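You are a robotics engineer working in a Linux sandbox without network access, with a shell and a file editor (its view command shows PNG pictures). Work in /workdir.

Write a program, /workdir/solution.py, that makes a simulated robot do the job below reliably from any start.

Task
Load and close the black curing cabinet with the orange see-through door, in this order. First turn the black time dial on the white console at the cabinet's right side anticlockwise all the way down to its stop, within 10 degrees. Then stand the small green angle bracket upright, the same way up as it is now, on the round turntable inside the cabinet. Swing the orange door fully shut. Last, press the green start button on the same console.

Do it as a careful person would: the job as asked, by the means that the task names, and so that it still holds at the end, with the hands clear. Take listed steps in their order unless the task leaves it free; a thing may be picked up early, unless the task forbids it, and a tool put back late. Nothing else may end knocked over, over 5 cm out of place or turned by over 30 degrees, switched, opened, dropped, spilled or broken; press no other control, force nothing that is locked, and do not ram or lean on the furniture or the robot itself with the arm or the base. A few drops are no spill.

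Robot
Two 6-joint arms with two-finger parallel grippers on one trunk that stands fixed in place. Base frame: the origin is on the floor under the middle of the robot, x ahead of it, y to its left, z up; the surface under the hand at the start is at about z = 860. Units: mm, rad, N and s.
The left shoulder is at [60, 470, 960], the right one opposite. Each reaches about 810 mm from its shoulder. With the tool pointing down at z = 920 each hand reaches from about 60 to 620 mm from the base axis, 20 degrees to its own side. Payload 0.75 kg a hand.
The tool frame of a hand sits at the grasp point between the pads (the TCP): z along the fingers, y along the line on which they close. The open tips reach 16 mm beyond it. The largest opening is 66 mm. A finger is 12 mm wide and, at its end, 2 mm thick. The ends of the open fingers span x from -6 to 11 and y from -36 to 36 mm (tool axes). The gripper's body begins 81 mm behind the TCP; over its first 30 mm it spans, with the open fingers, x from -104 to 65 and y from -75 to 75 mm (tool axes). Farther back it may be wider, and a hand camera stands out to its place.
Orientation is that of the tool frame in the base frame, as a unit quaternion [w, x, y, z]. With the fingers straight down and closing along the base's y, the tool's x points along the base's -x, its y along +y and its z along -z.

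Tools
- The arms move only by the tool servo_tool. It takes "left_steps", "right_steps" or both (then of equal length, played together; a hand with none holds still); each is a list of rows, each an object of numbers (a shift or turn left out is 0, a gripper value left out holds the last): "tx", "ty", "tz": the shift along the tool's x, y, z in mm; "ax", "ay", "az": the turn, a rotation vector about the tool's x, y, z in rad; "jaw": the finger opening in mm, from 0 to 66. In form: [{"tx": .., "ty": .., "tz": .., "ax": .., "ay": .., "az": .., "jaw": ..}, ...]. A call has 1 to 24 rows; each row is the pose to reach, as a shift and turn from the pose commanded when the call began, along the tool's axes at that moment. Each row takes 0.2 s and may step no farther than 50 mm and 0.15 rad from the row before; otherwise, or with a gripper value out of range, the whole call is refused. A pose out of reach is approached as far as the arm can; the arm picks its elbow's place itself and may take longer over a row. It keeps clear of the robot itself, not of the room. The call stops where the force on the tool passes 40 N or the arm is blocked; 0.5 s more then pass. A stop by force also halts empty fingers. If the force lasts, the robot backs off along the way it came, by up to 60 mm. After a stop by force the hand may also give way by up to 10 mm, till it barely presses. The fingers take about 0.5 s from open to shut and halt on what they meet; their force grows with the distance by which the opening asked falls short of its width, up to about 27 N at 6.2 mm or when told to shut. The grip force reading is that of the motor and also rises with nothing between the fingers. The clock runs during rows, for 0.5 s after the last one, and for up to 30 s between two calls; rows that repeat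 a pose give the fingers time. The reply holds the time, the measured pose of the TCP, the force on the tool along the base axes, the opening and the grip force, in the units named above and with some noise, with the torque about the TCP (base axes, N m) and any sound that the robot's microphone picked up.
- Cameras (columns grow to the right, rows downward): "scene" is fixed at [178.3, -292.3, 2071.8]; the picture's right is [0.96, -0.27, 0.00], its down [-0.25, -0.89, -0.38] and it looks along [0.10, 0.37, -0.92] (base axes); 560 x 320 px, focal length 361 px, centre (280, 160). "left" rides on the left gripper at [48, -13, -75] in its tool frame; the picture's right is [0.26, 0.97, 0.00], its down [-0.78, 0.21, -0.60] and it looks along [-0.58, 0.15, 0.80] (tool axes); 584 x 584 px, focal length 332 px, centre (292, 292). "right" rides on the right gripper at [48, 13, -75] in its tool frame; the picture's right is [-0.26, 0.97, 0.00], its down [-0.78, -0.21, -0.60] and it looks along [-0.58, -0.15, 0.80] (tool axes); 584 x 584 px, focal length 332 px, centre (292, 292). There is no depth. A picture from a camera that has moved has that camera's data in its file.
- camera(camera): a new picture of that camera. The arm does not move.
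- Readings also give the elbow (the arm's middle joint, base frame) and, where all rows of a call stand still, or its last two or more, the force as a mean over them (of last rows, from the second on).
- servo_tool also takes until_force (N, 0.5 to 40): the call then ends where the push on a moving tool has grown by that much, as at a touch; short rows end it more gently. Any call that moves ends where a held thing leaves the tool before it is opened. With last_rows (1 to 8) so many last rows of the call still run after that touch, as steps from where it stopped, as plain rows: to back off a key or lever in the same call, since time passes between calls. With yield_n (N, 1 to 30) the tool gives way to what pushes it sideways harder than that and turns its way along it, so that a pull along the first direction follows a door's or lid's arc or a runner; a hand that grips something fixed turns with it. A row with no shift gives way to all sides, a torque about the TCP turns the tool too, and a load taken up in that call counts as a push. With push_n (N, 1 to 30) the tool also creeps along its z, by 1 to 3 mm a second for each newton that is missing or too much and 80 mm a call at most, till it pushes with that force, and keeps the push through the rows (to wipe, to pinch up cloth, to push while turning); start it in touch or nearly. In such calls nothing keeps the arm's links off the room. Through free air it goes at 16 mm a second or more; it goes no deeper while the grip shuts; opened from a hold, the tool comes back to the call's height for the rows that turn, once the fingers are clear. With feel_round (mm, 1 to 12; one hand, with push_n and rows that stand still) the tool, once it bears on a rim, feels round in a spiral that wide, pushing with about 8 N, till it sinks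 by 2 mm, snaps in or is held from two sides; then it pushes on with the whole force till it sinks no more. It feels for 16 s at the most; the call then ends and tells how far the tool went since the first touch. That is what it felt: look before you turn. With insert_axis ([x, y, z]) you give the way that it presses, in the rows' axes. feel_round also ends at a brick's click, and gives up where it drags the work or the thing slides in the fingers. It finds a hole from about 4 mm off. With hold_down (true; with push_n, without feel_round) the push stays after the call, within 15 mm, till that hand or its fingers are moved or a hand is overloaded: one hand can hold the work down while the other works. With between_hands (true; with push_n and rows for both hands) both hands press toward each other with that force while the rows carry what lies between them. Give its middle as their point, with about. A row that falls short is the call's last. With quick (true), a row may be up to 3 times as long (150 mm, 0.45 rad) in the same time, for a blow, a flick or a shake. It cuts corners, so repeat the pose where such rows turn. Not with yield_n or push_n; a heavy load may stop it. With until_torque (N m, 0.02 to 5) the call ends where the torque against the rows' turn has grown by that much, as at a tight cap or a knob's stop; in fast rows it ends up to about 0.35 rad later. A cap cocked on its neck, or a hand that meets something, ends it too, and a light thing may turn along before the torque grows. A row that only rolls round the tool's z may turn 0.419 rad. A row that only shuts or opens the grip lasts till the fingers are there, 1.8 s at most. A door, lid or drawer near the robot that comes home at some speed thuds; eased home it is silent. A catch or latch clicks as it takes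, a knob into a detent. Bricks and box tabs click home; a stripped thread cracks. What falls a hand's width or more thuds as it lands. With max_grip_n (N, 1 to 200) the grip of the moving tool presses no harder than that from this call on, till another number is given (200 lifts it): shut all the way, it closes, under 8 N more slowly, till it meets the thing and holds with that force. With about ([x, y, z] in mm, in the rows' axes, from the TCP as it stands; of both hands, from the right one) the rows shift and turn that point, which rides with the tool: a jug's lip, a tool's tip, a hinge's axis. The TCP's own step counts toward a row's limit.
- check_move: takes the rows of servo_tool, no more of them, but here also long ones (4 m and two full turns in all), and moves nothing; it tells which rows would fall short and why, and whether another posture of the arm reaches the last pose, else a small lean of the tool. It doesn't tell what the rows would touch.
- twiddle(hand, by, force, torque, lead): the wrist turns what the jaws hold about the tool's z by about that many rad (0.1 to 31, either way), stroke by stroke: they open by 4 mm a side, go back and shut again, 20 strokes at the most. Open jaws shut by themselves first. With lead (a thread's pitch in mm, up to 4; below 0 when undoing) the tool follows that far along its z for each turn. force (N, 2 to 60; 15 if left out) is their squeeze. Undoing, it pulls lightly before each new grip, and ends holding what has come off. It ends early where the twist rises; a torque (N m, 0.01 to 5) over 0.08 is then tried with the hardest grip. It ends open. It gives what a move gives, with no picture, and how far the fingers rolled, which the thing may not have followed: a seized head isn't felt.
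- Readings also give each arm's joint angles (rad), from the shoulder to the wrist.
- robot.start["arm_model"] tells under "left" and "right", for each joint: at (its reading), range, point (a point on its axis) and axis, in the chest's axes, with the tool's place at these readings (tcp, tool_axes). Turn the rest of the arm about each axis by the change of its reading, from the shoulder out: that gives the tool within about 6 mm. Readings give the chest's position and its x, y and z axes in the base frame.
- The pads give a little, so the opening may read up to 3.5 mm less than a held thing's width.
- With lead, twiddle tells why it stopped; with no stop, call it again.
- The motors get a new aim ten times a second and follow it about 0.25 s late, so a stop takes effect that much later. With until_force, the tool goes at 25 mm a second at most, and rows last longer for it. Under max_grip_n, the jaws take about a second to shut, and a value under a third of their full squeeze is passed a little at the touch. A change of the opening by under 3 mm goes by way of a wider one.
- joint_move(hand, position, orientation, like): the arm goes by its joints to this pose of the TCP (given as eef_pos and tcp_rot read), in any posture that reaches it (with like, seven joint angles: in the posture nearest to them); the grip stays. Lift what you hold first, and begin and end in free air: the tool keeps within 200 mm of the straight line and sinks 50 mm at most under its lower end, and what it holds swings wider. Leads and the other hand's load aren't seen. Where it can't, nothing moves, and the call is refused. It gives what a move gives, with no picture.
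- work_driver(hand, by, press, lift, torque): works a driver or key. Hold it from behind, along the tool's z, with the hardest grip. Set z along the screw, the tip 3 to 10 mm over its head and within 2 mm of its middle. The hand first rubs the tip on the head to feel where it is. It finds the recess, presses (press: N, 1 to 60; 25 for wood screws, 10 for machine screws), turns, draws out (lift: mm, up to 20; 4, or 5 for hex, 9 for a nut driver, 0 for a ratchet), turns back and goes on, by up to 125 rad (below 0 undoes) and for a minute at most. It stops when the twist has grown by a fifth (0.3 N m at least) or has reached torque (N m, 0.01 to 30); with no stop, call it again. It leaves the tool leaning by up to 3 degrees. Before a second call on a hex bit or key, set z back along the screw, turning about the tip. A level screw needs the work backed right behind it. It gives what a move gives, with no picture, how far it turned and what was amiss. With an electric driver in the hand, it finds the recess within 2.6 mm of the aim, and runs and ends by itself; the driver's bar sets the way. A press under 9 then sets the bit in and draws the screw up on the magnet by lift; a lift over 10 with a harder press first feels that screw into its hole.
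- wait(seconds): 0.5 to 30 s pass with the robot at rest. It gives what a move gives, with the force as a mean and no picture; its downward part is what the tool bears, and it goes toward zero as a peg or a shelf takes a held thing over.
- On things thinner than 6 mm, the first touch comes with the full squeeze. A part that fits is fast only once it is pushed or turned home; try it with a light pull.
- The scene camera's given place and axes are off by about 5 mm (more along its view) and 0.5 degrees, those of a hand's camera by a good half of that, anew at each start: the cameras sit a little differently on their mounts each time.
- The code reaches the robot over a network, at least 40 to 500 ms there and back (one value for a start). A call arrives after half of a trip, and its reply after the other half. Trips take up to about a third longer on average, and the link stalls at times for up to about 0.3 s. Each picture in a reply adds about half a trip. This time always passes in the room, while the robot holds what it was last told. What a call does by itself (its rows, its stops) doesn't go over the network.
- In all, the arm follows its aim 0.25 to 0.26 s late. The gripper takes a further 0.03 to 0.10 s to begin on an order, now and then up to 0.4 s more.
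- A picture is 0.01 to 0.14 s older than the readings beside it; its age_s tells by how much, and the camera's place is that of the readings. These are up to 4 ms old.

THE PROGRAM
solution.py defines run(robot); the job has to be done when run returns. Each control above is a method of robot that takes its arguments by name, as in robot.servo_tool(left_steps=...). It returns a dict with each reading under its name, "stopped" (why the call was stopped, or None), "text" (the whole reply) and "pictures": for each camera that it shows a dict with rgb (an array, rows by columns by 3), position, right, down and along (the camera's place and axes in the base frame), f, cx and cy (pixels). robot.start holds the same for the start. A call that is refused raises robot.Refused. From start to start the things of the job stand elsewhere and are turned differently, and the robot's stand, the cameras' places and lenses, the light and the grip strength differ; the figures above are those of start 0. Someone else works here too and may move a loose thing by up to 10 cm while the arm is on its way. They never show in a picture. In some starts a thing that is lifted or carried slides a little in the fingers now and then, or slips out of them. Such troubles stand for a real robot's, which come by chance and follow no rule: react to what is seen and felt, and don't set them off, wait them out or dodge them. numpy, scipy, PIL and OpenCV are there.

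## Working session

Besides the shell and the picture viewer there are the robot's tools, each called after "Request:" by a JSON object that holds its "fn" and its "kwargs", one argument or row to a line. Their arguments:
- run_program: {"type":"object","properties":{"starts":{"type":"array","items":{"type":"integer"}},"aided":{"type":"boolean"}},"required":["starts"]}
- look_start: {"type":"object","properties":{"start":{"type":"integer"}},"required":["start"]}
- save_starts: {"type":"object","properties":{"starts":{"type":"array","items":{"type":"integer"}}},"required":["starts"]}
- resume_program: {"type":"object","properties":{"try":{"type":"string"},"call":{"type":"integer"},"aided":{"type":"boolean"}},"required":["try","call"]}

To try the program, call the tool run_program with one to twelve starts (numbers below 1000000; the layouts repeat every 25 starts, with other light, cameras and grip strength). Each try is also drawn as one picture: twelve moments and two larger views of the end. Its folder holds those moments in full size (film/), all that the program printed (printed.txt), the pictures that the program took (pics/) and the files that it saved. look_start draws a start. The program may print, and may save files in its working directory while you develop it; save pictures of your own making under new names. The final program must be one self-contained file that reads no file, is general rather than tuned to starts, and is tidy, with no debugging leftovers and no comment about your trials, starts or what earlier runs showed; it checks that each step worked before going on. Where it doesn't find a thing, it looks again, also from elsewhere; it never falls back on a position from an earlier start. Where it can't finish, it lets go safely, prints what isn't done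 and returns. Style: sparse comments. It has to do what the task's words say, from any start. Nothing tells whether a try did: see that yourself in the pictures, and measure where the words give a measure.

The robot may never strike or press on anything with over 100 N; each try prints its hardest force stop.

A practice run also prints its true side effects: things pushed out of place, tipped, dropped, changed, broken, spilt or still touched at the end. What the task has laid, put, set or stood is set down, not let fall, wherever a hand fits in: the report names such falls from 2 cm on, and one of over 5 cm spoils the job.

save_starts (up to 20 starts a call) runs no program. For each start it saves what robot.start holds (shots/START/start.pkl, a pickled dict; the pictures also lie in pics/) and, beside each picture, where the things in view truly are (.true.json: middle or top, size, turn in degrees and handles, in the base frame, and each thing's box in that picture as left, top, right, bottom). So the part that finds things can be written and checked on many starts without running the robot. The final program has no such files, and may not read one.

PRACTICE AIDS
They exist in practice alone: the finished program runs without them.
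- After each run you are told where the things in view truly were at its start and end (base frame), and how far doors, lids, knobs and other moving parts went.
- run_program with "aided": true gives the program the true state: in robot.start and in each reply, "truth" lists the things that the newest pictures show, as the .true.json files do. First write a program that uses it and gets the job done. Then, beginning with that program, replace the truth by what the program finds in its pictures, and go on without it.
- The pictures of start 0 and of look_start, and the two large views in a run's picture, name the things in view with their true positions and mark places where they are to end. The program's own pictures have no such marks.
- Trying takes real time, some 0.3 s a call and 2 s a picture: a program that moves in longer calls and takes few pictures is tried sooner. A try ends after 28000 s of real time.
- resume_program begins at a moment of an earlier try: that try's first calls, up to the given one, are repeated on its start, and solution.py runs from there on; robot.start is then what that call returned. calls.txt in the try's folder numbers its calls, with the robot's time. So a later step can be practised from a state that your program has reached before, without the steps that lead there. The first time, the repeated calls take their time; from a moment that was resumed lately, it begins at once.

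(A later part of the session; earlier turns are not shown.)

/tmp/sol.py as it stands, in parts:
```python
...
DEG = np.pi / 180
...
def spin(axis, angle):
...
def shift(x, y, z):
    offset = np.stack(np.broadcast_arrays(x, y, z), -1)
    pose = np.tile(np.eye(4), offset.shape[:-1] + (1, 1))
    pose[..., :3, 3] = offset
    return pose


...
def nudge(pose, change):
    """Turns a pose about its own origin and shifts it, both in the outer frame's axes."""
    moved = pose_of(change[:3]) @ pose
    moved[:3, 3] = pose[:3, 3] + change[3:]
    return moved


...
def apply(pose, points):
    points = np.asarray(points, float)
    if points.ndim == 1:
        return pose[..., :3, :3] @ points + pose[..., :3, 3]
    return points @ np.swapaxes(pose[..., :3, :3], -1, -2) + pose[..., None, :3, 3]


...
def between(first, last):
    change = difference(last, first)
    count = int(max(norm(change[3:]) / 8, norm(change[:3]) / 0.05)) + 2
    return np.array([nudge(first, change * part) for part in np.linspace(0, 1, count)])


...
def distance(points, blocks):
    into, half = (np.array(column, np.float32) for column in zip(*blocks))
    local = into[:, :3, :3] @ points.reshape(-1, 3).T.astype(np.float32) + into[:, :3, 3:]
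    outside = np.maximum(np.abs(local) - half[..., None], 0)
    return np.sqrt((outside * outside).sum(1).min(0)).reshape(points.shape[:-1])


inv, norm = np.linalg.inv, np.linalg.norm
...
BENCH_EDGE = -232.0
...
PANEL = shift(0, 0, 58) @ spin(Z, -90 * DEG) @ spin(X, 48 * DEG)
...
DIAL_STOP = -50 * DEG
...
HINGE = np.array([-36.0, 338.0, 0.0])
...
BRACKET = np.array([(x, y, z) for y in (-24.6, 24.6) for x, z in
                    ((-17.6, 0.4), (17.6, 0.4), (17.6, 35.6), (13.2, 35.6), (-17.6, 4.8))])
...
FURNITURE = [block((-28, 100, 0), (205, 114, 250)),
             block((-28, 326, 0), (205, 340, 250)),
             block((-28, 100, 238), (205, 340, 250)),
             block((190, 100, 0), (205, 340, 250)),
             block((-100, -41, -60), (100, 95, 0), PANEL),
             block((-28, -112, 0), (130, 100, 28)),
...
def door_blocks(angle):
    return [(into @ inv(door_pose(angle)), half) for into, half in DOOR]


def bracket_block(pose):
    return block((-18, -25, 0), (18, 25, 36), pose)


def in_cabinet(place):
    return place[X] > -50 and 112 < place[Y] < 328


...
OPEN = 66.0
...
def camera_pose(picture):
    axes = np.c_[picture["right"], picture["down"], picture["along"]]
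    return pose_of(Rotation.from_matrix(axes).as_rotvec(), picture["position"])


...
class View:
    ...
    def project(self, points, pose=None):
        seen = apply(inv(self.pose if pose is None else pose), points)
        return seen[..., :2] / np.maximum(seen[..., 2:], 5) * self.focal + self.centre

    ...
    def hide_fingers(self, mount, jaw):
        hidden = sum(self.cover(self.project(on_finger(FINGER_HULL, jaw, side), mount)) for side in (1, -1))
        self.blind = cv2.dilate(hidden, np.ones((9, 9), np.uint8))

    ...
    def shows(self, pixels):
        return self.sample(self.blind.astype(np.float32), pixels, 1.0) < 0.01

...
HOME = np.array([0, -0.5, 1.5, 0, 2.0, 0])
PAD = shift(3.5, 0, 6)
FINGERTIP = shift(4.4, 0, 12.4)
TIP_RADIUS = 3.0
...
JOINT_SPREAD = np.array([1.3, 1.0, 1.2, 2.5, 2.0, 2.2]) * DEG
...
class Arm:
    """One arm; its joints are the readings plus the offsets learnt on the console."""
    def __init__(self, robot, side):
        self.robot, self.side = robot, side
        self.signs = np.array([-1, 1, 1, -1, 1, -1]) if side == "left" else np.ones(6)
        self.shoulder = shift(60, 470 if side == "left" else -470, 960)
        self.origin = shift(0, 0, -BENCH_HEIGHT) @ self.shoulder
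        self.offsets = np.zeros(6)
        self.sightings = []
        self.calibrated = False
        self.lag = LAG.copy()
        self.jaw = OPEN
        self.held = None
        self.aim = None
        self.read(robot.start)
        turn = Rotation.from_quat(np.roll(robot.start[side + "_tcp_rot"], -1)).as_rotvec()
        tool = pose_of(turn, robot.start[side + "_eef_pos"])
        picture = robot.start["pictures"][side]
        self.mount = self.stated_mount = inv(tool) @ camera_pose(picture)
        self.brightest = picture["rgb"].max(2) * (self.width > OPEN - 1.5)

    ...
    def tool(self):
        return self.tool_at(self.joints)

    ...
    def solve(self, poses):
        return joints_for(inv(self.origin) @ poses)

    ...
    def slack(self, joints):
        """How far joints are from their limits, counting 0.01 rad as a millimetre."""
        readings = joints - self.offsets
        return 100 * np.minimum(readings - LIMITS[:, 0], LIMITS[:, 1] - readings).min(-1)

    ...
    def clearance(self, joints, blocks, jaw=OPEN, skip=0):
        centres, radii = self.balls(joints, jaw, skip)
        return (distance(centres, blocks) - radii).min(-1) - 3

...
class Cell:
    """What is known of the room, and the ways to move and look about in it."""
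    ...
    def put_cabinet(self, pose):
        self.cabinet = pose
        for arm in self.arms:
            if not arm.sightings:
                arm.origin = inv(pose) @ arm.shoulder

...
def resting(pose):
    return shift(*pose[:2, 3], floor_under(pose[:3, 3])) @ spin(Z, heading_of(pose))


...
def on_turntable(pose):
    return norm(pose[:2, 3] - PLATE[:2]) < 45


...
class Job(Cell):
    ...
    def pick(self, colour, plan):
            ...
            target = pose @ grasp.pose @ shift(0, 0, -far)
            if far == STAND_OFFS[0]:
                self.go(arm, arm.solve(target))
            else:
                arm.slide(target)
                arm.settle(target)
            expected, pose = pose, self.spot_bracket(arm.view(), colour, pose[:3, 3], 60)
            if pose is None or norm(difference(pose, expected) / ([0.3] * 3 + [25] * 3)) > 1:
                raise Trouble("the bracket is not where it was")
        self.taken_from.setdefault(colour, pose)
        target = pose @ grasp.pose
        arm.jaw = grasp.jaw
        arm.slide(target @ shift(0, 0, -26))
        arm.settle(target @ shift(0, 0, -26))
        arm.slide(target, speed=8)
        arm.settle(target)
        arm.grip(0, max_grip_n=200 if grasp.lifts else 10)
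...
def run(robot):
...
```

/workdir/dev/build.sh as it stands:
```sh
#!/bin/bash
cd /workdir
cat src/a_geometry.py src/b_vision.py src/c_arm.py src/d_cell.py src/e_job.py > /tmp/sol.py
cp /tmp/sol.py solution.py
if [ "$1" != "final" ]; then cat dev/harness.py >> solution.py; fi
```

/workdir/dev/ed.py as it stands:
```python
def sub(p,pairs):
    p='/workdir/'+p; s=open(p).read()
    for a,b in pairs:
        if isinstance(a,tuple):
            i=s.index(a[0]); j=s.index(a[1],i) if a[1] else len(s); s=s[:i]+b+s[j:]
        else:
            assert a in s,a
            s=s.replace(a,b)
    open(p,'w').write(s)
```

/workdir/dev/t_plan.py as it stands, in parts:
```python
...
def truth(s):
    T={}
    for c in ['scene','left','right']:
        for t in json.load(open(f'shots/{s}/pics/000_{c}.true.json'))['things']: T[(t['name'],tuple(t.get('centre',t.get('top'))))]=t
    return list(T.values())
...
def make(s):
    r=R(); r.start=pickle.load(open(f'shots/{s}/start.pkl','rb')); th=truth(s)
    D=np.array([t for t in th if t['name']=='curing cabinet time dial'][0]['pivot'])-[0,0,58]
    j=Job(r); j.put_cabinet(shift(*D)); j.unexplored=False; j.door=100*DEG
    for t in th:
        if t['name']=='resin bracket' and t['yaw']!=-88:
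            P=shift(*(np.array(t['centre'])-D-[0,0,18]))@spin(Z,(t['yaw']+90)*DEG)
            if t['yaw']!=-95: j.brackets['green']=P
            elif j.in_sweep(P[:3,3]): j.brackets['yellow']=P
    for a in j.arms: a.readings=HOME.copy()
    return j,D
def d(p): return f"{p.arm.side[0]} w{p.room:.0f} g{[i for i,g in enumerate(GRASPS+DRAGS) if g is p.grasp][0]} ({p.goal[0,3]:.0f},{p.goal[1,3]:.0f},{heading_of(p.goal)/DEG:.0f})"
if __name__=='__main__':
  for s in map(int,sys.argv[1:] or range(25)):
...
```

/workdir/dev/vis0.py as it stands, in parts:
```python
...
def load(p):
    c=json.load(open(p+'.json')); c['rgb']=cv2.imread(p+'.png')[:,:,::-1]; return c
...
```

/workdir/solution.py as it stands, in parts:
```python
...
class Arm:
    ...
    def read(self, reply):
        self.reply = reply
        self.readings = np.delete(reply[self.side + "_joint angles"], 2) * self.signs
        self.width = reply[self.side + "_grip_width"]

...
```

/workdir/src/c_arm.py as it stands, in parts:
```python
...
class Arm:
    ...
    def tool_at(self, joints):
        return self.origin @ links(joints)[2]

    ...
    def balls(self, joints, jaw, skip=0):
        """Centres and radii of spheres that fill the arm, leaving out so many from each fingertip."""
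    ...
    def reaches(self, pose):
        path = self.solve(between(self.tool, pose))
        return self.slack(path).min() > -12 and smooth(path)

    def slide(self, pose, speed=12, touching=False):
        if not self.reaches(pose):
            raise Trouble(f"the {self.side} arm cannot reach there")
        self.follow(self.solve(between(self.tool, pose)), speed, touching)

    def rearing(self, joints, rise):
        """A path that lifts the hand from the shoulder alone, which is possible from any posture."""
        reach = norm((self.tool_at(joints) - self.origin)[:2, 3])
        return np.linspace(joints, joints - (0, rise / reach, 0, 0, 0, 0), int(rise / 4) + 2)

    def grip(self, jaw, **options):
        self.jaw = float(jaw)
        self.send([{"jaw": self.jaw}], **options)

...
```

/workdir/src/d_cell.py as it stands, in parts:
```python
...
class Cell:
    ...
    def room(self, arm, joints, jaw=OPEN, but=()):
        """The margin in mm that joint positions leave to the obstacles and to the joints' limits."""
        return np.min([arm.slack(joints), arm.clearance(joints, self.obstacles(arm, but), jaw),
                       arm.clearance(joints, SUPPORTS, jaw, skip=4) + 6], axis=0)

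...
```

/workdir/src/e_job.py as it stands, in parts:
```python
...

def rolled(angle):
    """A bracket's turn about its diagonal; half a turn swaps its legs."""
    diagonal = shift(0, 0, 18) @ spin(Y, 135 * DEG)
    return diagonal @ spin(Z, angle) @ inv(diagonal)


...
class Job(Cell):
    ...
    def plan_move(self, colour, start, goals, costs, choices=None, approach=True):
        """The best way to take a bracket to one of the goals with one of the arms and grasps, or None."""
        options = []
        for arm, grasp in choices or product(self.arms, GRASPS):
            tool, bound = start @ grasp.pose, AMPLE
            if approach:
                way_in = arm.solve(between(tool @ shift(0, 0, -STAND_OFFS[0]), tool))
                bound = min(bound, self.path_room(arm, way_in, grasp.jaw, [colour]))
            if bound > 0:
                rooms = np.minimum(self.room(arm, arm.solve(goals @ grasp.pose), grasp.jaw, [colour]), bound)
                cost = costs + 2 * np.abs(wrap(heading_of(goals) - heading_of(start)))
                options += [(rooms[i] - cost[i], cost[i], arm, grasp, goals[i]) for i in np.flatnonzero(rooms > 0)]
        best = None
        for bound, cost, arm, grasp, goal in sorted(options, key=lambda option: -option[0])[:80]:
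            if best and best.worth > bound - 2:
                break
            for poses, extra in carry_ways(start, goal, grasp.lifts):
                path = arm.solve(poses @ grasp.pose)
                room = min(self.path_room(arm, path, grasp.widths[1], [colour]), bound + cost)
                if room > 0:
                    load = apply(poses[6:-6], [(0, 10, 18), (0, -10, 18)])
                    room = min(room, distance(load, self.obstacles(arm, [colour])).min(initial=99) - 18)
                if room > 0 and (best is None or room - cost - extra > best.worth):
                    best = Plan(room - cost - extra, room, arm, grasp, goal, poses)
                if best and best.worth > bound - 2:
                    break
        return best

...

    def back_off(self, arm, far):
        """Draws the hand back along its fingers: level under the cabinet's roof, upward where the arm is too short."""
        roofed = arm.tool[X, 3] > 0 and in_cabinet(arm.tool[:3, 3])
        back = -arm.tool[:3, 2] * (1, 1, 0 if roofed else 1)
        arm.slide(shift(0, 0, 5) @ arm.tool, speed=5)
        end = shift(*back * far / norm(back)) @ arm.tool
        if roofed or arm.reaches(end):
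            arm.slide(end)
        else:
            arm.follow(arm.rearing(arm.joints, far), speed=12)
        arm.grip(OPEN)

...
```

```bash
cd /workdir && nproc && cat > dev/t_dry.py <<'EOF'
import os
for v in ("OMP_NUM_THREADS","OPENBLAS_NUM_THREADS"): os.environ[v]="1"
import sys,pickle,io,time,contextlib,traceback; sys.path.insert(0,'/tmp'); sys.path.insert(0,'dev')
import sol
from sol import *
from t_plan import truth
cv2.setNumThreads(1)
W=type('W',(),{})()
TEXT={k:np.random.default_rng(i).random((29,128)) for i,k in enumerate(('open','shut','cured'))}
class R:
    class Refused(Exception): pass
    def camera(s,camera): return {"pictures":{"scene":s.start["pictures"]["scene"]}}
class MV(View):
    def seen(s,p):
        px=s.project(p[None]); return bool(s.shows(px)[0]) and apply(inv(s.pose),p)[Z]>30
    def bracket_places(s,c):
        p=W.br[c][:3,3]+(0,0,16) if c in W.br else None
        return [p+W.rng.normal(0,4,3)*(1,1,0)] if p is not None and s.seen(p) else []
    def find_bracket(s,c,place,within):
        if c not in W.br: return None
        P=W.br[c]
        if norm(P[:2,3]-place[:2])>within or not s.seen(P[:3,3]+(0,0,30)): return None
        return nudge(P,W.rng.normal(0,1,6)*(0,0,.01,1,1,0)),.3
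    def bracket_outline(s,*a): return None
    def door_angle(s): return W.door+W.rng.normal(0,.8*DEG)*(W.door>0)
    def dial_angle(s): return W.dial
    def display(s): return TEXT['open' if W.door>0 else 'cured' if W.pressed else 'shut']
def view(a):
    v=MV(W.robot.start["pictures"][a.side],a.tool@a.mount); v.hide_fingers(a.mount,a.width); return v
def learn(a,v):
    if not a.sightings:
        j=a.joints; a.origin=inv(W.cab)@a.shoulder; a.offsets=W.rng.normal(0,1,6)*JOINT_SPREAD; a.readings=j-a.offsets
    a.sightings.append((a.readings,)); return True
def follow(a,path,speed=28,touching=False):
    path=path+np.outer(np.linspace(1,0,len(path)),a.joints-path[0]); W.calls+=1
    sl=a.slack(path).min()
    if sl<W.slack[0]: W.slack=(sl,where())
    if not touching and a.calibrated:
        c=a.clearance(path,FURNITURE+door_blocks(W.door),a.jaw,skip=0 if a.jaw>40 else 3).min()
        if c<W.clear[0]: W.clear=(c,where())
    a.readings=path[-1]-a.offsets+W.rng.normal(0,1,6)*(.003,.004,.004,.004,.004,.004)*W.noise
    a.width=a.width if a.jaw==0 and (W.hold or W.twist) else a.jaw
    if W.twist and touching: W.dial=DIAL_STOP
    if W.hold and W.hold[0] is a: W.br[W.hold[1]]=a.tool@inv(W.hold[2])
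    if touching and a.jaw==0 and not W.hold and not W.twist:
        t=(a.tool@FINGERTIP)[:3,3]-HINGE; ang=np.arctan2(-t[X],-t[Y])-TIP_RADIUS/norm(t[:2]); W.door=0. if ang<3*DEG else ang
    if W.move and not W.hold and W.dial<0 and W.rng.random()<.12:
        for _ in range(50):
            d=W.rng.uniform(-100,100,2); P=shift(*d,0)@W.br['green']
            if norm(d)<100 and P[X,3]>BENCH_EDGE+35 and P[X,3]<-60 and distance(apply(P,BRACKET)[None],FURNITURE+door_blocks(W.door)+[bracket_block(b) for c,b in W.br.items() if c!='green']).min()>8 and not in_cabinet(W.br['green'][:3,3]):
                W.br['green']=P; break
        W.move=False
def where(): return '>'.join(f.name for f in traceback.extract_stack()[-7:-2] if f.name not in('persist','run','job'))
def send(a,rows,**o):
    a.width=a.jaw
    if a.jaw>0:
        W.twist=False
        if W.hold and W.hold[0] is a: W.br[W.hold[1]]=resting(W.br[W.hold[1]]); W.hold=None
        return True
    tip=(a.tool@PAD)[:3,3]
    if norm(apply(inv(PANEL),tip))<40: W.twist=True; a.width=9
    for c,P in W.br.items():
        if norm(tip-P[:3,3]-(0,0,16))<20:
            a.width=49 if abs(a.tool[:3,1]@P[:3,1])>.7 else 35.5; W.hold=(a,c,inv(P)@a.tool)
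    return True
def press(a,way,depth):
    W.pressed=W.door==0; a.readings=a.solve(shift(*-way*28)@a.tool)-a.offsets
def find_console(j):
    j.put_cabinet(shift(*W.rng.normal(0,5,2),0)@W.cab); j.unexplored=False; W.job=j
    for a in j.arms: a.readings=HOME.copy()
def scene_view(j,picture=None):
    p=W.robot.start["pictures"]["scene"]; return MV(p,inv(W.cab)@camera_pose(p))
Arm.view,Arm.learn,Arm.follow,Arm.send,Arm.press=view,learn,follow,send,press
Cell.find_console,Cell.scene_view=find_console,scene_view
def job(arg):
    s,move=arg; L=s%25
    W.rng=np.random.default_rng(s); W.robot=R(); W.robot.start=pickle.load(open(f'shots/{L}/start.pkl','rb')); th=truth(L)
    D=np.array([t for t in th if t['name']=='curing cabinet time dial'][0]['pivot'])-[0,0,58]
    W.cab=shift(*D); W.br={}; W.door=100*DEG; W.dial=50*DEG; W.pressed=W.twist=False; W.hold=None; W.move=move; W.noise=1; W.calls=0
    W.slack=W.clear=(99,'')
    for t in th:
        if t['name']=='resin bracket' and t['yaw']!=-88:
            W.br['green' if t['yaw']!=-95 else 'yellow']=shift(*(np.array(t['centre'])-D-[0,0,18]))@spin(Z,(t['yaw']+90)*DEG)
    y0=W.br.get('yellow'); g0=W.br['green']; out=io.StringIO(); t=time.time()
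    try:
        with contextlib.redirect_stdout(out): sol.run(W.robot)
    except Exception: out.write(traceback.format_exc())
    ok=W.pressed and on_turntable(W.br['green']) and (y0 is None or norm(y0[:2,3]-W.br['yellow'][:2,3])<25)
    msg=[l for l in out.getvalue().split('\n') if l and 'not where it was' not in l]
    return s,L,ok,W.calls,time.time()-t,W.slack,W.clear,msg
if __name__=='__main__':
    from multiprocessing import Pool
    move=int(sys.argv[1]); seeds=eval(sys.argv[2]); n=bad=0
    with Pool(os.cpu_count()) as p:
        for s,L,ok,calls,t,sl,cl,msg in p.imap(job,[(s,move) for s in seeds]):
            n+=1; bad+=not ok
            if not ok or msg or sl[0]<-6 or cl[0]<-3 or len(sys.argv)>3:
                print(s,f'L{L}','ok' if ok else 'FAIL',calls,f'{t:.0f}s slack{sl[0]:.0f}',sl[1] if sl[0]<-6 else '',f'clear{cl[0]:.0f}',cl[1] if cl[0]<-3 else '',' | '.join(msg)[-420:],flush=True)
    print(n,'runs',bad,'failed')
EOF
time timeout 560 python dev/t_dry.py 0 'range(25)' v
```

```text
2
0 L0 ok 111 5s slack-1  clear15  
1 L1 ok 62 5s slack12  clear9  
2 L2 ok 66 10s slack6  clear12  
3 L3 ok 77 3s slack10  clear14  
4 L4 ok 96 2s slack9  clear8  
5 L5 ok 71 3s slack11  clear12  
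6 L6 ok 59 1s slack7  clear16  
7 L7 ok 68 2s slack8  clear15  
8 L8 ok 58 1s slack6  clear17  
9 L9 ok 69 3s slack2  clear15  
10 L10 ok 58 1s slack12  clear-8 load_bracket>move_bracket>deliver>back_off>slide 
11 L11 ok 54 1s slack3  clear12  
12 L12 ok 53 1s slack9  clear16  
13 L13 ok 55 2s slack7  clear1  
14 L14 ok 66 4s slack2  clear10  
15 L15 ok 72 4s slack10  clear6  
16 L16 ok 64 5s slack2  clear-3 load_bracket>move_bracket>deliver>back_off>slide 
17 L17 ok 56 1s slack2  clear13  
18 L18 ok 71 4s slack11  clear-7 shut_door>clear_sweep>measure_door>look>go 
19 L19 ok 49 1s slack6  clear12  
20 L20 ok 50 1s slack11  clear6  
21 L21 ok 118 3s slack3  clear6  
22 L22 ok 65 3s slack12  clear-1  
23 L23 ok 70 5s slack10  clear6  
24 L24 ok 98 2s slack10  clear18  
25 runs 0 failed
real	0m40.014s
user	1m15.622s
sys	0m0.411s
```

```bash
cd /workdir && time timeout 570 python dev/t_dry.py 0 'range(25,325)' | cut -c1-260
```

```text
35 L10 ok 49 1s slack9  clear-9 shut_door>clear_sweep>measure_door>look>go 
39 L14 ok 64 5s slack2  clear-4 shut_door>clear_sweep>measure_door>look>go 
40 L15 ok 74 4s slack2  clear-4 load_bracket>move_bracket>deliver>back_off>slide 
47 L22 ok 70 2s slack10  clear-4 load_bracket>move_bracket>deliver>back_off>slide 
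72 L22 ok 67 2s slack9  clear-4 load_bracket>move_bracket>deliver>back_off>slide 
90 L15 ok 66 5s slack2  clear-5 shut_door>clear_sweep>measure_door>look>go 
110 L10 ok 52 1s slack17  clear-4 shut_door>clear_sweep>measure_door>look>go 
122 L22 ok 68 2s slack13  clear-11 load_bracket>move_bracket>deliver>back_off>slide 
123 L23 ok 64 7s slack9  clear-3 load_bracket>move_bracket>deliver>back_off>slide 
135 L10 ok 53 1s slack10  clear-6 load_bracket>move_bracket>deliver>back_off>slide 
160 L10 ok 56 1s slack8  clear-4 shut_door>clear_sweep>measure_door>look>go 
165 L15 ok 70 4s slack3  clear-8 shut_door>clear_sweep>measure_door>look>go 
168 L18 ok 70 4s slack12  clear-10 shut_door>clear_sweep>measure_door>look>go 
172 L22 ok 67 2s slack12  clear-6 shut_door>clear_sweep>measure_door>look>go 
185 L10 ok 58 1s slack17  clear-3 shut_door>clear_sweep>measure_door>look>go 
193 L18 ok 69 4s slack8  clear-3 shut_door>clear_sweep>measure_door>look>go 
210 L10 ok 49 1s slack11  clear-3 shut_door>clear_sweep>measure_door>look>go 
215 L15 ok 71 4s slack10  clear-8 load_bracket>move_bracket>deliver>back_off>slide 
222 L22 ok 69 2s slack17  clear-5 shut_door>clear_sweep>measure_door>look>go 
248 L23 ok 68 7s slack10  clear-7 load_bracket>move_bracket>deliver>back_off>slide 
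260 L10 ok 56 1s slack11  clear-3 shut_door>clear_sweep>measure_door>look>go 
285 L10 ok 53 1s slack8  clear-4 shut_door>clear_sweep>measure_door>look>go 
290 L15 ok 69 4s slack3  clear-7 load_bracket>move_bracket>deliver>back_off>slide 
298 L23 ok 73 5s slack4  clear-5 shut_door>clear_sweep>measure_door>look>go 
301 L1 ok 64 4s slack4  clear-22 load_bracket>move_bracket>deliver>back_off>slide 
302 L2 ok 50 1s slack6  clear-15 shut_door>clear_sweep>measure_door>look>go 
310 L10 ok 59 1s slack11  clear-6 shut_door>clear_sweep>measure_door>look>go 
300 runs 0 failed
real	6m48.905s
user	13m28.844s
sys	0m0.820s
```

```bash
cd /workdir && cat > dev/t_dry2.py <<'EOF'
import sys; sys.path.insert(0,'dev')
from t_dry import *
import t_dry
np.set_printoptions(suppress=True,linewidth=200,precision=0)
f0=Arm.follow
def f(a,path,speed=28,touching=False):
    if a.calibrated and not touching:
        p=path+np.outer(np.linspace(1,0,len(path)),a.joints-path[0])
        B=FURNITURE+door_blocks(W.door); c,r=a.balls(p,a.jaw)
        d=np.array([distance(c,[b])-r-3 for b in B]); i=np.unravel_index(d.argmin(),d.shape)
        T=a.tool_at(p[-1])
        if d.min()<8: print(f'  {a.side} {where()[-45:]} min{d.min():.0f} start{d[:,0].min():.0f} blk{i[0]} step{i[1]}/{len(p)} ball{i[2]} at',c[i[1],i[2]],'end',T[:3,3],'dir',T[:3,2]*100)
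    f0(a,path,speed,touching)
Arm.follow=f
for s in sys.argv[1:]:
    print(s); job((int(s),0))
EOF
python dev/t_dry2.py 301 302 122 168 35
```

```text
301
302
122
168
35
```

```bash
cd /workdir && sed -i "s/'dir',T\[:3,2\]\*100)/'dir',T[:3,2]*100,file=sys.stderr)/; s/print(s); job/print(s,file=sys.stderr); job/" dev/t_dry2.py && python dev/t_dry2.py 301 302 122 168 35 2>&1
```

```text
301
  right d_bracket>move_bracket>deliver>back_off>slide min-22 start10 blk0 step9/10 ball10 at [-24. 111. 111.] end [  7. 195.  46.] dir [ 64.  36. -68.]
  right shut_door>clear_sweep>measure_door>look>go min-22 start-22 blk0 step0/60 ball10 at [-24. 112. 111.] end [-218.  198.  321.] dir [ 12.  48. -87.]
  right shut_door>slide min-6 start-6 blk16 step0/8 ball0 at [-37. 161. 229.] end [-95. 161. 245.] dir [ 94.   1. -33.]
302
  right load_bracket>move_bracket>deliver>carry min7 start30 blk1 step14/25 ball13 at [-24. 297. 123.] end [ 92. 219.  59.] dir [ 69. -25. -68.]
  right d_bracket>move_bracket>deliver>set_down>slide min7 start7 blk2 step0/3 ball20 at [-44. 268. 196.] end [ 92. 219.  51.] dir [ 69. -25. -68.]
  right d_bracket>move_bracket>deliver>set_down>slide min8 start8 blk1 step0/2 ball13 at [ 47. 296. 116.] end [ 92. 218.  46.] dir [ 69. -25. -68.]
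  right d_bracket>move_bracket>deliver>set_down>slide min7 start7 blk1 step0/2 ball13 at [ 47. 297. 113.] end [ 92. 219.  46.] dir [ 69. -25. -68.]
  right d_bracket>move_bracket>deliver>back_off>slide min8 start8 blk1 step0/2 ball13 at [ 48. 296. 107.] end [ 93. 219.  47.] dir [ 69. -24. -68.]
  right d_bracket>move_bracket>deliver>back_off>slide min-14 start9 blk1 step9/10 ball13 at [-17. 318. 108.] end [ 27. 240.  44.] dir [ 68. -25. -69.]
  right shut_door>clear_sweep>measure_door>look>go min-15 start-15 blk1 step0/59 ball13 at [-16. 319. 111.] end [-290.  244.  322.] dir [ 34.  37. -87.]
  right shut_door>slide min-5 start-5 blk16 step0/8 ball0 at [-39. 165. 220.] end [-96. 165. 236.] dir [ 94.   2. -35.]
122
  right d_bracket>move_bracket>deliver>back_off>slide min-11 start11 blk0 step9/10 ball10 at [-32. 124. 110.] end [ 15. 201.  46.] dir [ 69.  23. -68.]
  right shut_door>clear_sweep>measure_door>look>go min-11 start-11 blk0 step0/59 ball10 at [-32. 124. 110.] end [-245.  205.  321.] dir [ 20.  46. -87.]
  right shut_door>slide min-4 start-4 blk16 step0/8 ball0 at [-39. 163. 222.] end [-95. 152. 239.] dir [ 89.  31. -34.]
168
  right d_bracket>move_bracket>deliver>back_off>slide min-9 start12 blk0 step9/10 ball10 at [-33. 126. 106.] end [ 13. 202.  41.] dir [ 69.  22. -69.]
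  right shut_door>clear_sweep>measure_door>look>go min-10 start-10 blk0 step0/59 ball10 at [-33. 125. 106.] end [-245.  203.  321.] dir [ 20.  46. -87.]
  right shut_door>slide min-6 start-6 blk16 step0/8 ball0 at [-38. 162. 223.] end [-93. 152. 239.] dir [ 89.  31. -34.]
35
  right d_bracket>move_bracket>deliver>back_off>slide min-7 start14 blk0 step9/10 ball10 at [-35. 127. 107.] end [  9. 203.  41.] dir [ 67.  23. -70.]
  right shut_door>clear_sweep>measure_door>look>go min-9 start-9 blk0 step0/58 ball10 at [-35. 125. 105.] end [-244.  206.  321.] dir [ 20.  46. -87.]
  right shut_door>slide min-6 start-6 blk16 step0/8 ball0 at [-37. 161. 220.] end [-93. 151. 236.] dir [ 89.  30. -34.]
```

```bash
cd /workdir && python dev/t_plan.py > /tmp/plan_before.txt; python - <<'EOF'
import sys; sys.path.insert(0,'dev')
from ed import sub
sub('src/e_job.py',[
('''def rolled(angle):''','''def cleared(tools):
    """Tools drawn back level till their fingertips are off the bracket that they held."""
    return shift(-30 * tools[..., X, 2], -30 * tools[..., Y, 2], 0) @ tools


def rolled(angle):'''),
('''                rooms = np.minimum(self.room(arm, arm.solve(goals @ grasp.pose), grasp.jaw, [colour]), bound)
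''','''                ends = np.array([goals @ grasp.pose, cleared(goals @ grasp.pose)])
                rooms = self.room(arm, arm.solve(ends), grasp.jaw, [colour]).min(0, initial=bound)
'''),
(('    def back_off(self','        arm.grip(OPEN)'),'''    def back_off(self, arm, far):
        """Draws the hand out of the cabinet level, elsewhere along its fingers or, failing that, upward."""
        arm.slide(shift(0, 0, 5) @ arm.tool, speed=5)
        if arm.tool[X, 3] > 0 and in_cabinet(arm.tool[:3, 3]):
            free = cleared(arm.tool)
            arm.follow(arm.solve(np.vstack([between(arm.tool, free), between(free, shift(22 - far, 0, 0) @ free)])), 12)
        elif arm.reaches(arm.tool @ shift(0, 0, -far)):
            arm.slide(arm.tool @ shift(0, 0, -far))
        else:
            arm.follow(arm.rearing(arm.joints, far), speed=12)
'''),
])
EOF
bash dev/build.sh; python dev/t_plan.py > /tmp/plan_after.txt; paste -d'\n' <(cut -d'|' -f1,2 /tmp/plan_before.txt) <(cut -d'|' -f2 /tmp/plan_after.txt | sed 's/^/                       ->/'); python dev/t_dry2.py 301 302 122 168 35 2>&1 | grep -v 'shut_door>slide'
```

```text
0 [542.  40.] dial l 11 | r w17 g2 (-140,-60,-30) l w17 g0 (76,220,0) 
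                       -> r w17 g2 (-140,-60,-30) l w17 g0 (76,220,0) 
1 [ 542. -260.] dial r 11 | r w14 g0 (-140,10,90) r w14 g4 (88,220,-170) 
                       -> r w14 g0 (-140,10,90) r w14 g4 (64,220,180) 
2 [ 492. -310.] dial r 11 | r w7 g0 (88,220,-20) 
                       -> r w7 g0 (88,220,-10) 
3 [492. -10.] dial r 11 | l w8 g5 (64,220,170) 
                       -> l w8 g5 (64,220,170) 
4 [ 542. -310.] dial r 11 | r w17 g4 (88,220,180) 
                       -> r w17 g4 (88,220,180) 
5 [ 492. -210.] dial r 11 | r w17 g3 (-140,65,120) r w17 g4 (58,234,-170) 
                       -> r w17 g3 (-140,65,120) r w17 g4 (58,234,-170) 
6 [ 592. -360.] dial r 5 | r w17 g0 (76,220,0) 
                       -> r w17 g0 (76,220,0) 
7 [492. -10.] dial r 11 | l w17 g0 (64,220,0) 
                       -> l w17 g0 (64,220,0) 
8 [ 492. -310.] dial r 11 | r w17 g0 (76,220,0) 
                       -> r w17 g0 (76,220,0) 
9 [ 592. -310.] dial r 11 | r w17 g6 (-140,200,180) r w17 g4 (70,232,-170) 
                       -> r w17 g6 (-140,200,180) r w17 g4 (70,232,-170) 
10 [ 492. -210.] dial r 11 | r w17 g0 (70,232,20) 
                       -> r w14 g0 (58,234,20) 
11 [ 542. -260.] dial r 11 | r w17 g4 (70,232,-170) 
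                       -> r w17 g4 (70,232,-170) 
12 [ 592. -310.] dial r 11 | r w17 g4 (70,232,-170) 
                       -> r w17 g4 (70,232,-170) 
13 [ 492. -210.] dial r 11 | r w9 g4 (88,220,-170) 
                       -> r w9 g4 (88,220,-170) 
14 [ 592. -310.] dial r 11 | r w16 g6 (-140,10,-90) r w16 g0 (70,232,20) 
                       -> r w14 g6 (-140,10,-90) r w14 g0 (58,234,10) 
15 [ 592. -310.] dial r 11 | r w16 g2 (-140,200,0) r w16 g0 (70,232,20) 
                       -> r w14 g2 (-140,200,0) r w14 g0 (58,234,10) 
16 [ 592. -310.] dial r 11 | r w17 g6 (-140,200,180) r w17 g4 (70,232,-170) 
                       -> r w17 g6 (-140,200,180) r w17 g4 (70,232,-170) 
17 [ 542. -260.] dial r 11 | r w17 g4 (70,232,-170) 
                       -> r w17 g4 (70,232,-170) 
18 [ 492. -210.] dial r 11 | r w15 g4 (-140,-60,-90) r w17 g0 (70,232,20) 
                       -> r w14 g4 (-140,-60,-90) r w14 g0 (58,234,20) 
19 [ 492. -310.] dial r 11 | r w12 g0 (88,220,0) 
                       -> r w12 g0 (88,220,0) 
20 [ 542. -260.] dial r 11 | r w11 g4 (88,220,-170) 
                       -> r w10 g4 (88,220,-170) 
21 [642. -60.] dial r 6 | r w7 g5 (-140,130,-150) l w7 g4 (58,206,180) 
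                       -> r w7 g5 (-140,130,-150) l w7 g4 (58,206,180) 
22 [ 492. -210.] dial r 11 | r w17 g2 (-140,200,30) r w17 g0 (70,232,20) 
                       -> r w14 g2 (-140,200,30) r w14 g0 (58,234,20) 
23 [ 542. -260.] dial r 11 | r w14 g6 (-140,200,-150) r w14 g4 (88,220,-170) 
                       -> r w14 g6 (-140,200,-150) r w14 g4 (70,232,-170) 
24 [ 542. -260.] dial r 11 | r w17 g7 (-140,65,180) r w17 g4 (58,234,-170) 
                       -> r w17 g7 (-140,65,180) r w17 g4 (58,234,-170) 
301
302
122
  right load_bracket>move_bracket>deliver>back_off min6 start13 blk0 step3/12 ball10 at [  2. 142. 110.] end [  1. 219.  46.] dir [ 69.  23. -68.]
168
35
  right load_bracket>move_bracket>deliver>back_off min8 start11 blk0 step3/12 ball10 at [  3. 144. 107.] end [ 12. 211.  41.] dir [ 71.  11. -70.]
```

```bash
cd /workdir && python - <<'EOF'
import sys; sys.path.insert(0,'dev')
from ed import sub
sub('src/e_job.py',[
(('            free = cleared(arm.tool)','        elif arm.reaches'),'''            arm.slide(cleared(arm.tool))
            arm.slide(shift(-0.7 * far, 0, 0) @ arm.tool)
'''),
])
EOF
bash dev/build.sh; time timeout 575 python dev/t_dry.py 1 'range(1000,1250)' | cut -c1-400
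```

```text
1011 L11 ok 72 2s slack8  clear13  Trying again: the grasp missed.
1021 L21 ok 128 6s slack-1  clear8  Trying again: the grasp missed.
1030 L5 ok 74 5s slack9  clear14  Trying again: the grasp missed.
1059 L9 ok 70 2s slack2  clear9  Trying again: the grasp missed.
1064 L14 ok 79 4s slack2  clear13  Trying again: the grasp missed.
1071 L21 ok 130 7s slack2  clear7  Trying again: the grasp missed.
1081 L6 ok 67 2s slack5  clear16  Trying again: the grasp missed.
1083 L8 ok 67 1s slack6  clear13  Trying again: the grasp missed.
1084 L9 ok 75 2s slack3  clear18  Trying again: the grasp missed.
1086 L11 ok 70 1s slack9  clear11  Trying again: the grasp missed.
1089 L14 ok 77 7s slack3  clear17  Trying again: the grasp missed.
1094 L19 ok 78 2s slack6  clear20  Trying again: the grasp missed.
1098 L23 ok 75 7s slack11  clear14  Trying again: the grasp missed.
1109 L9 ok 88 3s slack3  clear16  Trying again: the grasp missed.
1121 L21 ok 123 5s slack-9 load_bracket>move_bracket>deliver>back_off>slide clear6  
1122 L22 ok 65 2s slack5  clear13  Trying again: the grasp missed.
1124 L24 ok 106 3s slack14  clear17  Trying again: the grasp missed.
1136 L11 ok 83 5s slack2  clear17  Trying again: the grasp missed.
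1147 L22 ok 69 2s slack14  clear3  Trying again: no way was found to move the green bracket.
1154 L4 ok 102 2s slack8  clear15  Trying again: the grasp missed.
1159 L9 ok 80 3s slack10  clear16  Trying again: the grasp missed.
1163 L13 ok 58 2s slack15  clear15  Trying again: the grasp missed.
1173 L23 ok 80 6s slack14  clear15  Trying again: the grasp missed.
1176 L1 ok 65 4s slack7  clear2  Trying again: the grasp missed.
1190 L15 ok 78 5s slack2  clear18  Trying again: the grasp missed.
1196 L21 ok 144 6s slack0  clear6  Trying again: the grasp missed.
1199 L24 ok 113 3s slack0  clear16  Trying again: the grasp missed.
1201 L1 ok 108 11s slack11  clear10  Trying again: the grasp missed.
1204 L4 ok 109 2s slack8  clear14  Trying again: the grasp missed.
1205 L5 ok 88 4s slack6  clear16  Trying again: the grasp missed.
1208 L8 ok 69 1s slack6  clear18  Trying again: the grasp missed.
1210 L10 ok 61 2s slack17  clear14  Trying again: the grasp missed.
1239 L14 ok 89 7s slack3  clear18  Trying again: the grasp missed.
1241 L16 ok 93 6s slack3  clear14  Trying again: the grasp missed.
1244 L19 ok 59 1s slack6  clear13  Trying again: the grasp missed.
250 runs 0 failed
real	6m8.807s
user	11m50.063s
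sys	0m22.068s
```

```bash
cd /workdir && bash dev/build.sh && python -c "import ast;ast.parse(open('solution.py').read())" && tail -3 solution.py
```

```text
        _run(_Robot(robot))
    finally:
        pickle.dump(_VIEWS, open("views.pkl", "wb")); pickle.dump(_MOV, open("mov.pkl", "wb"))
```

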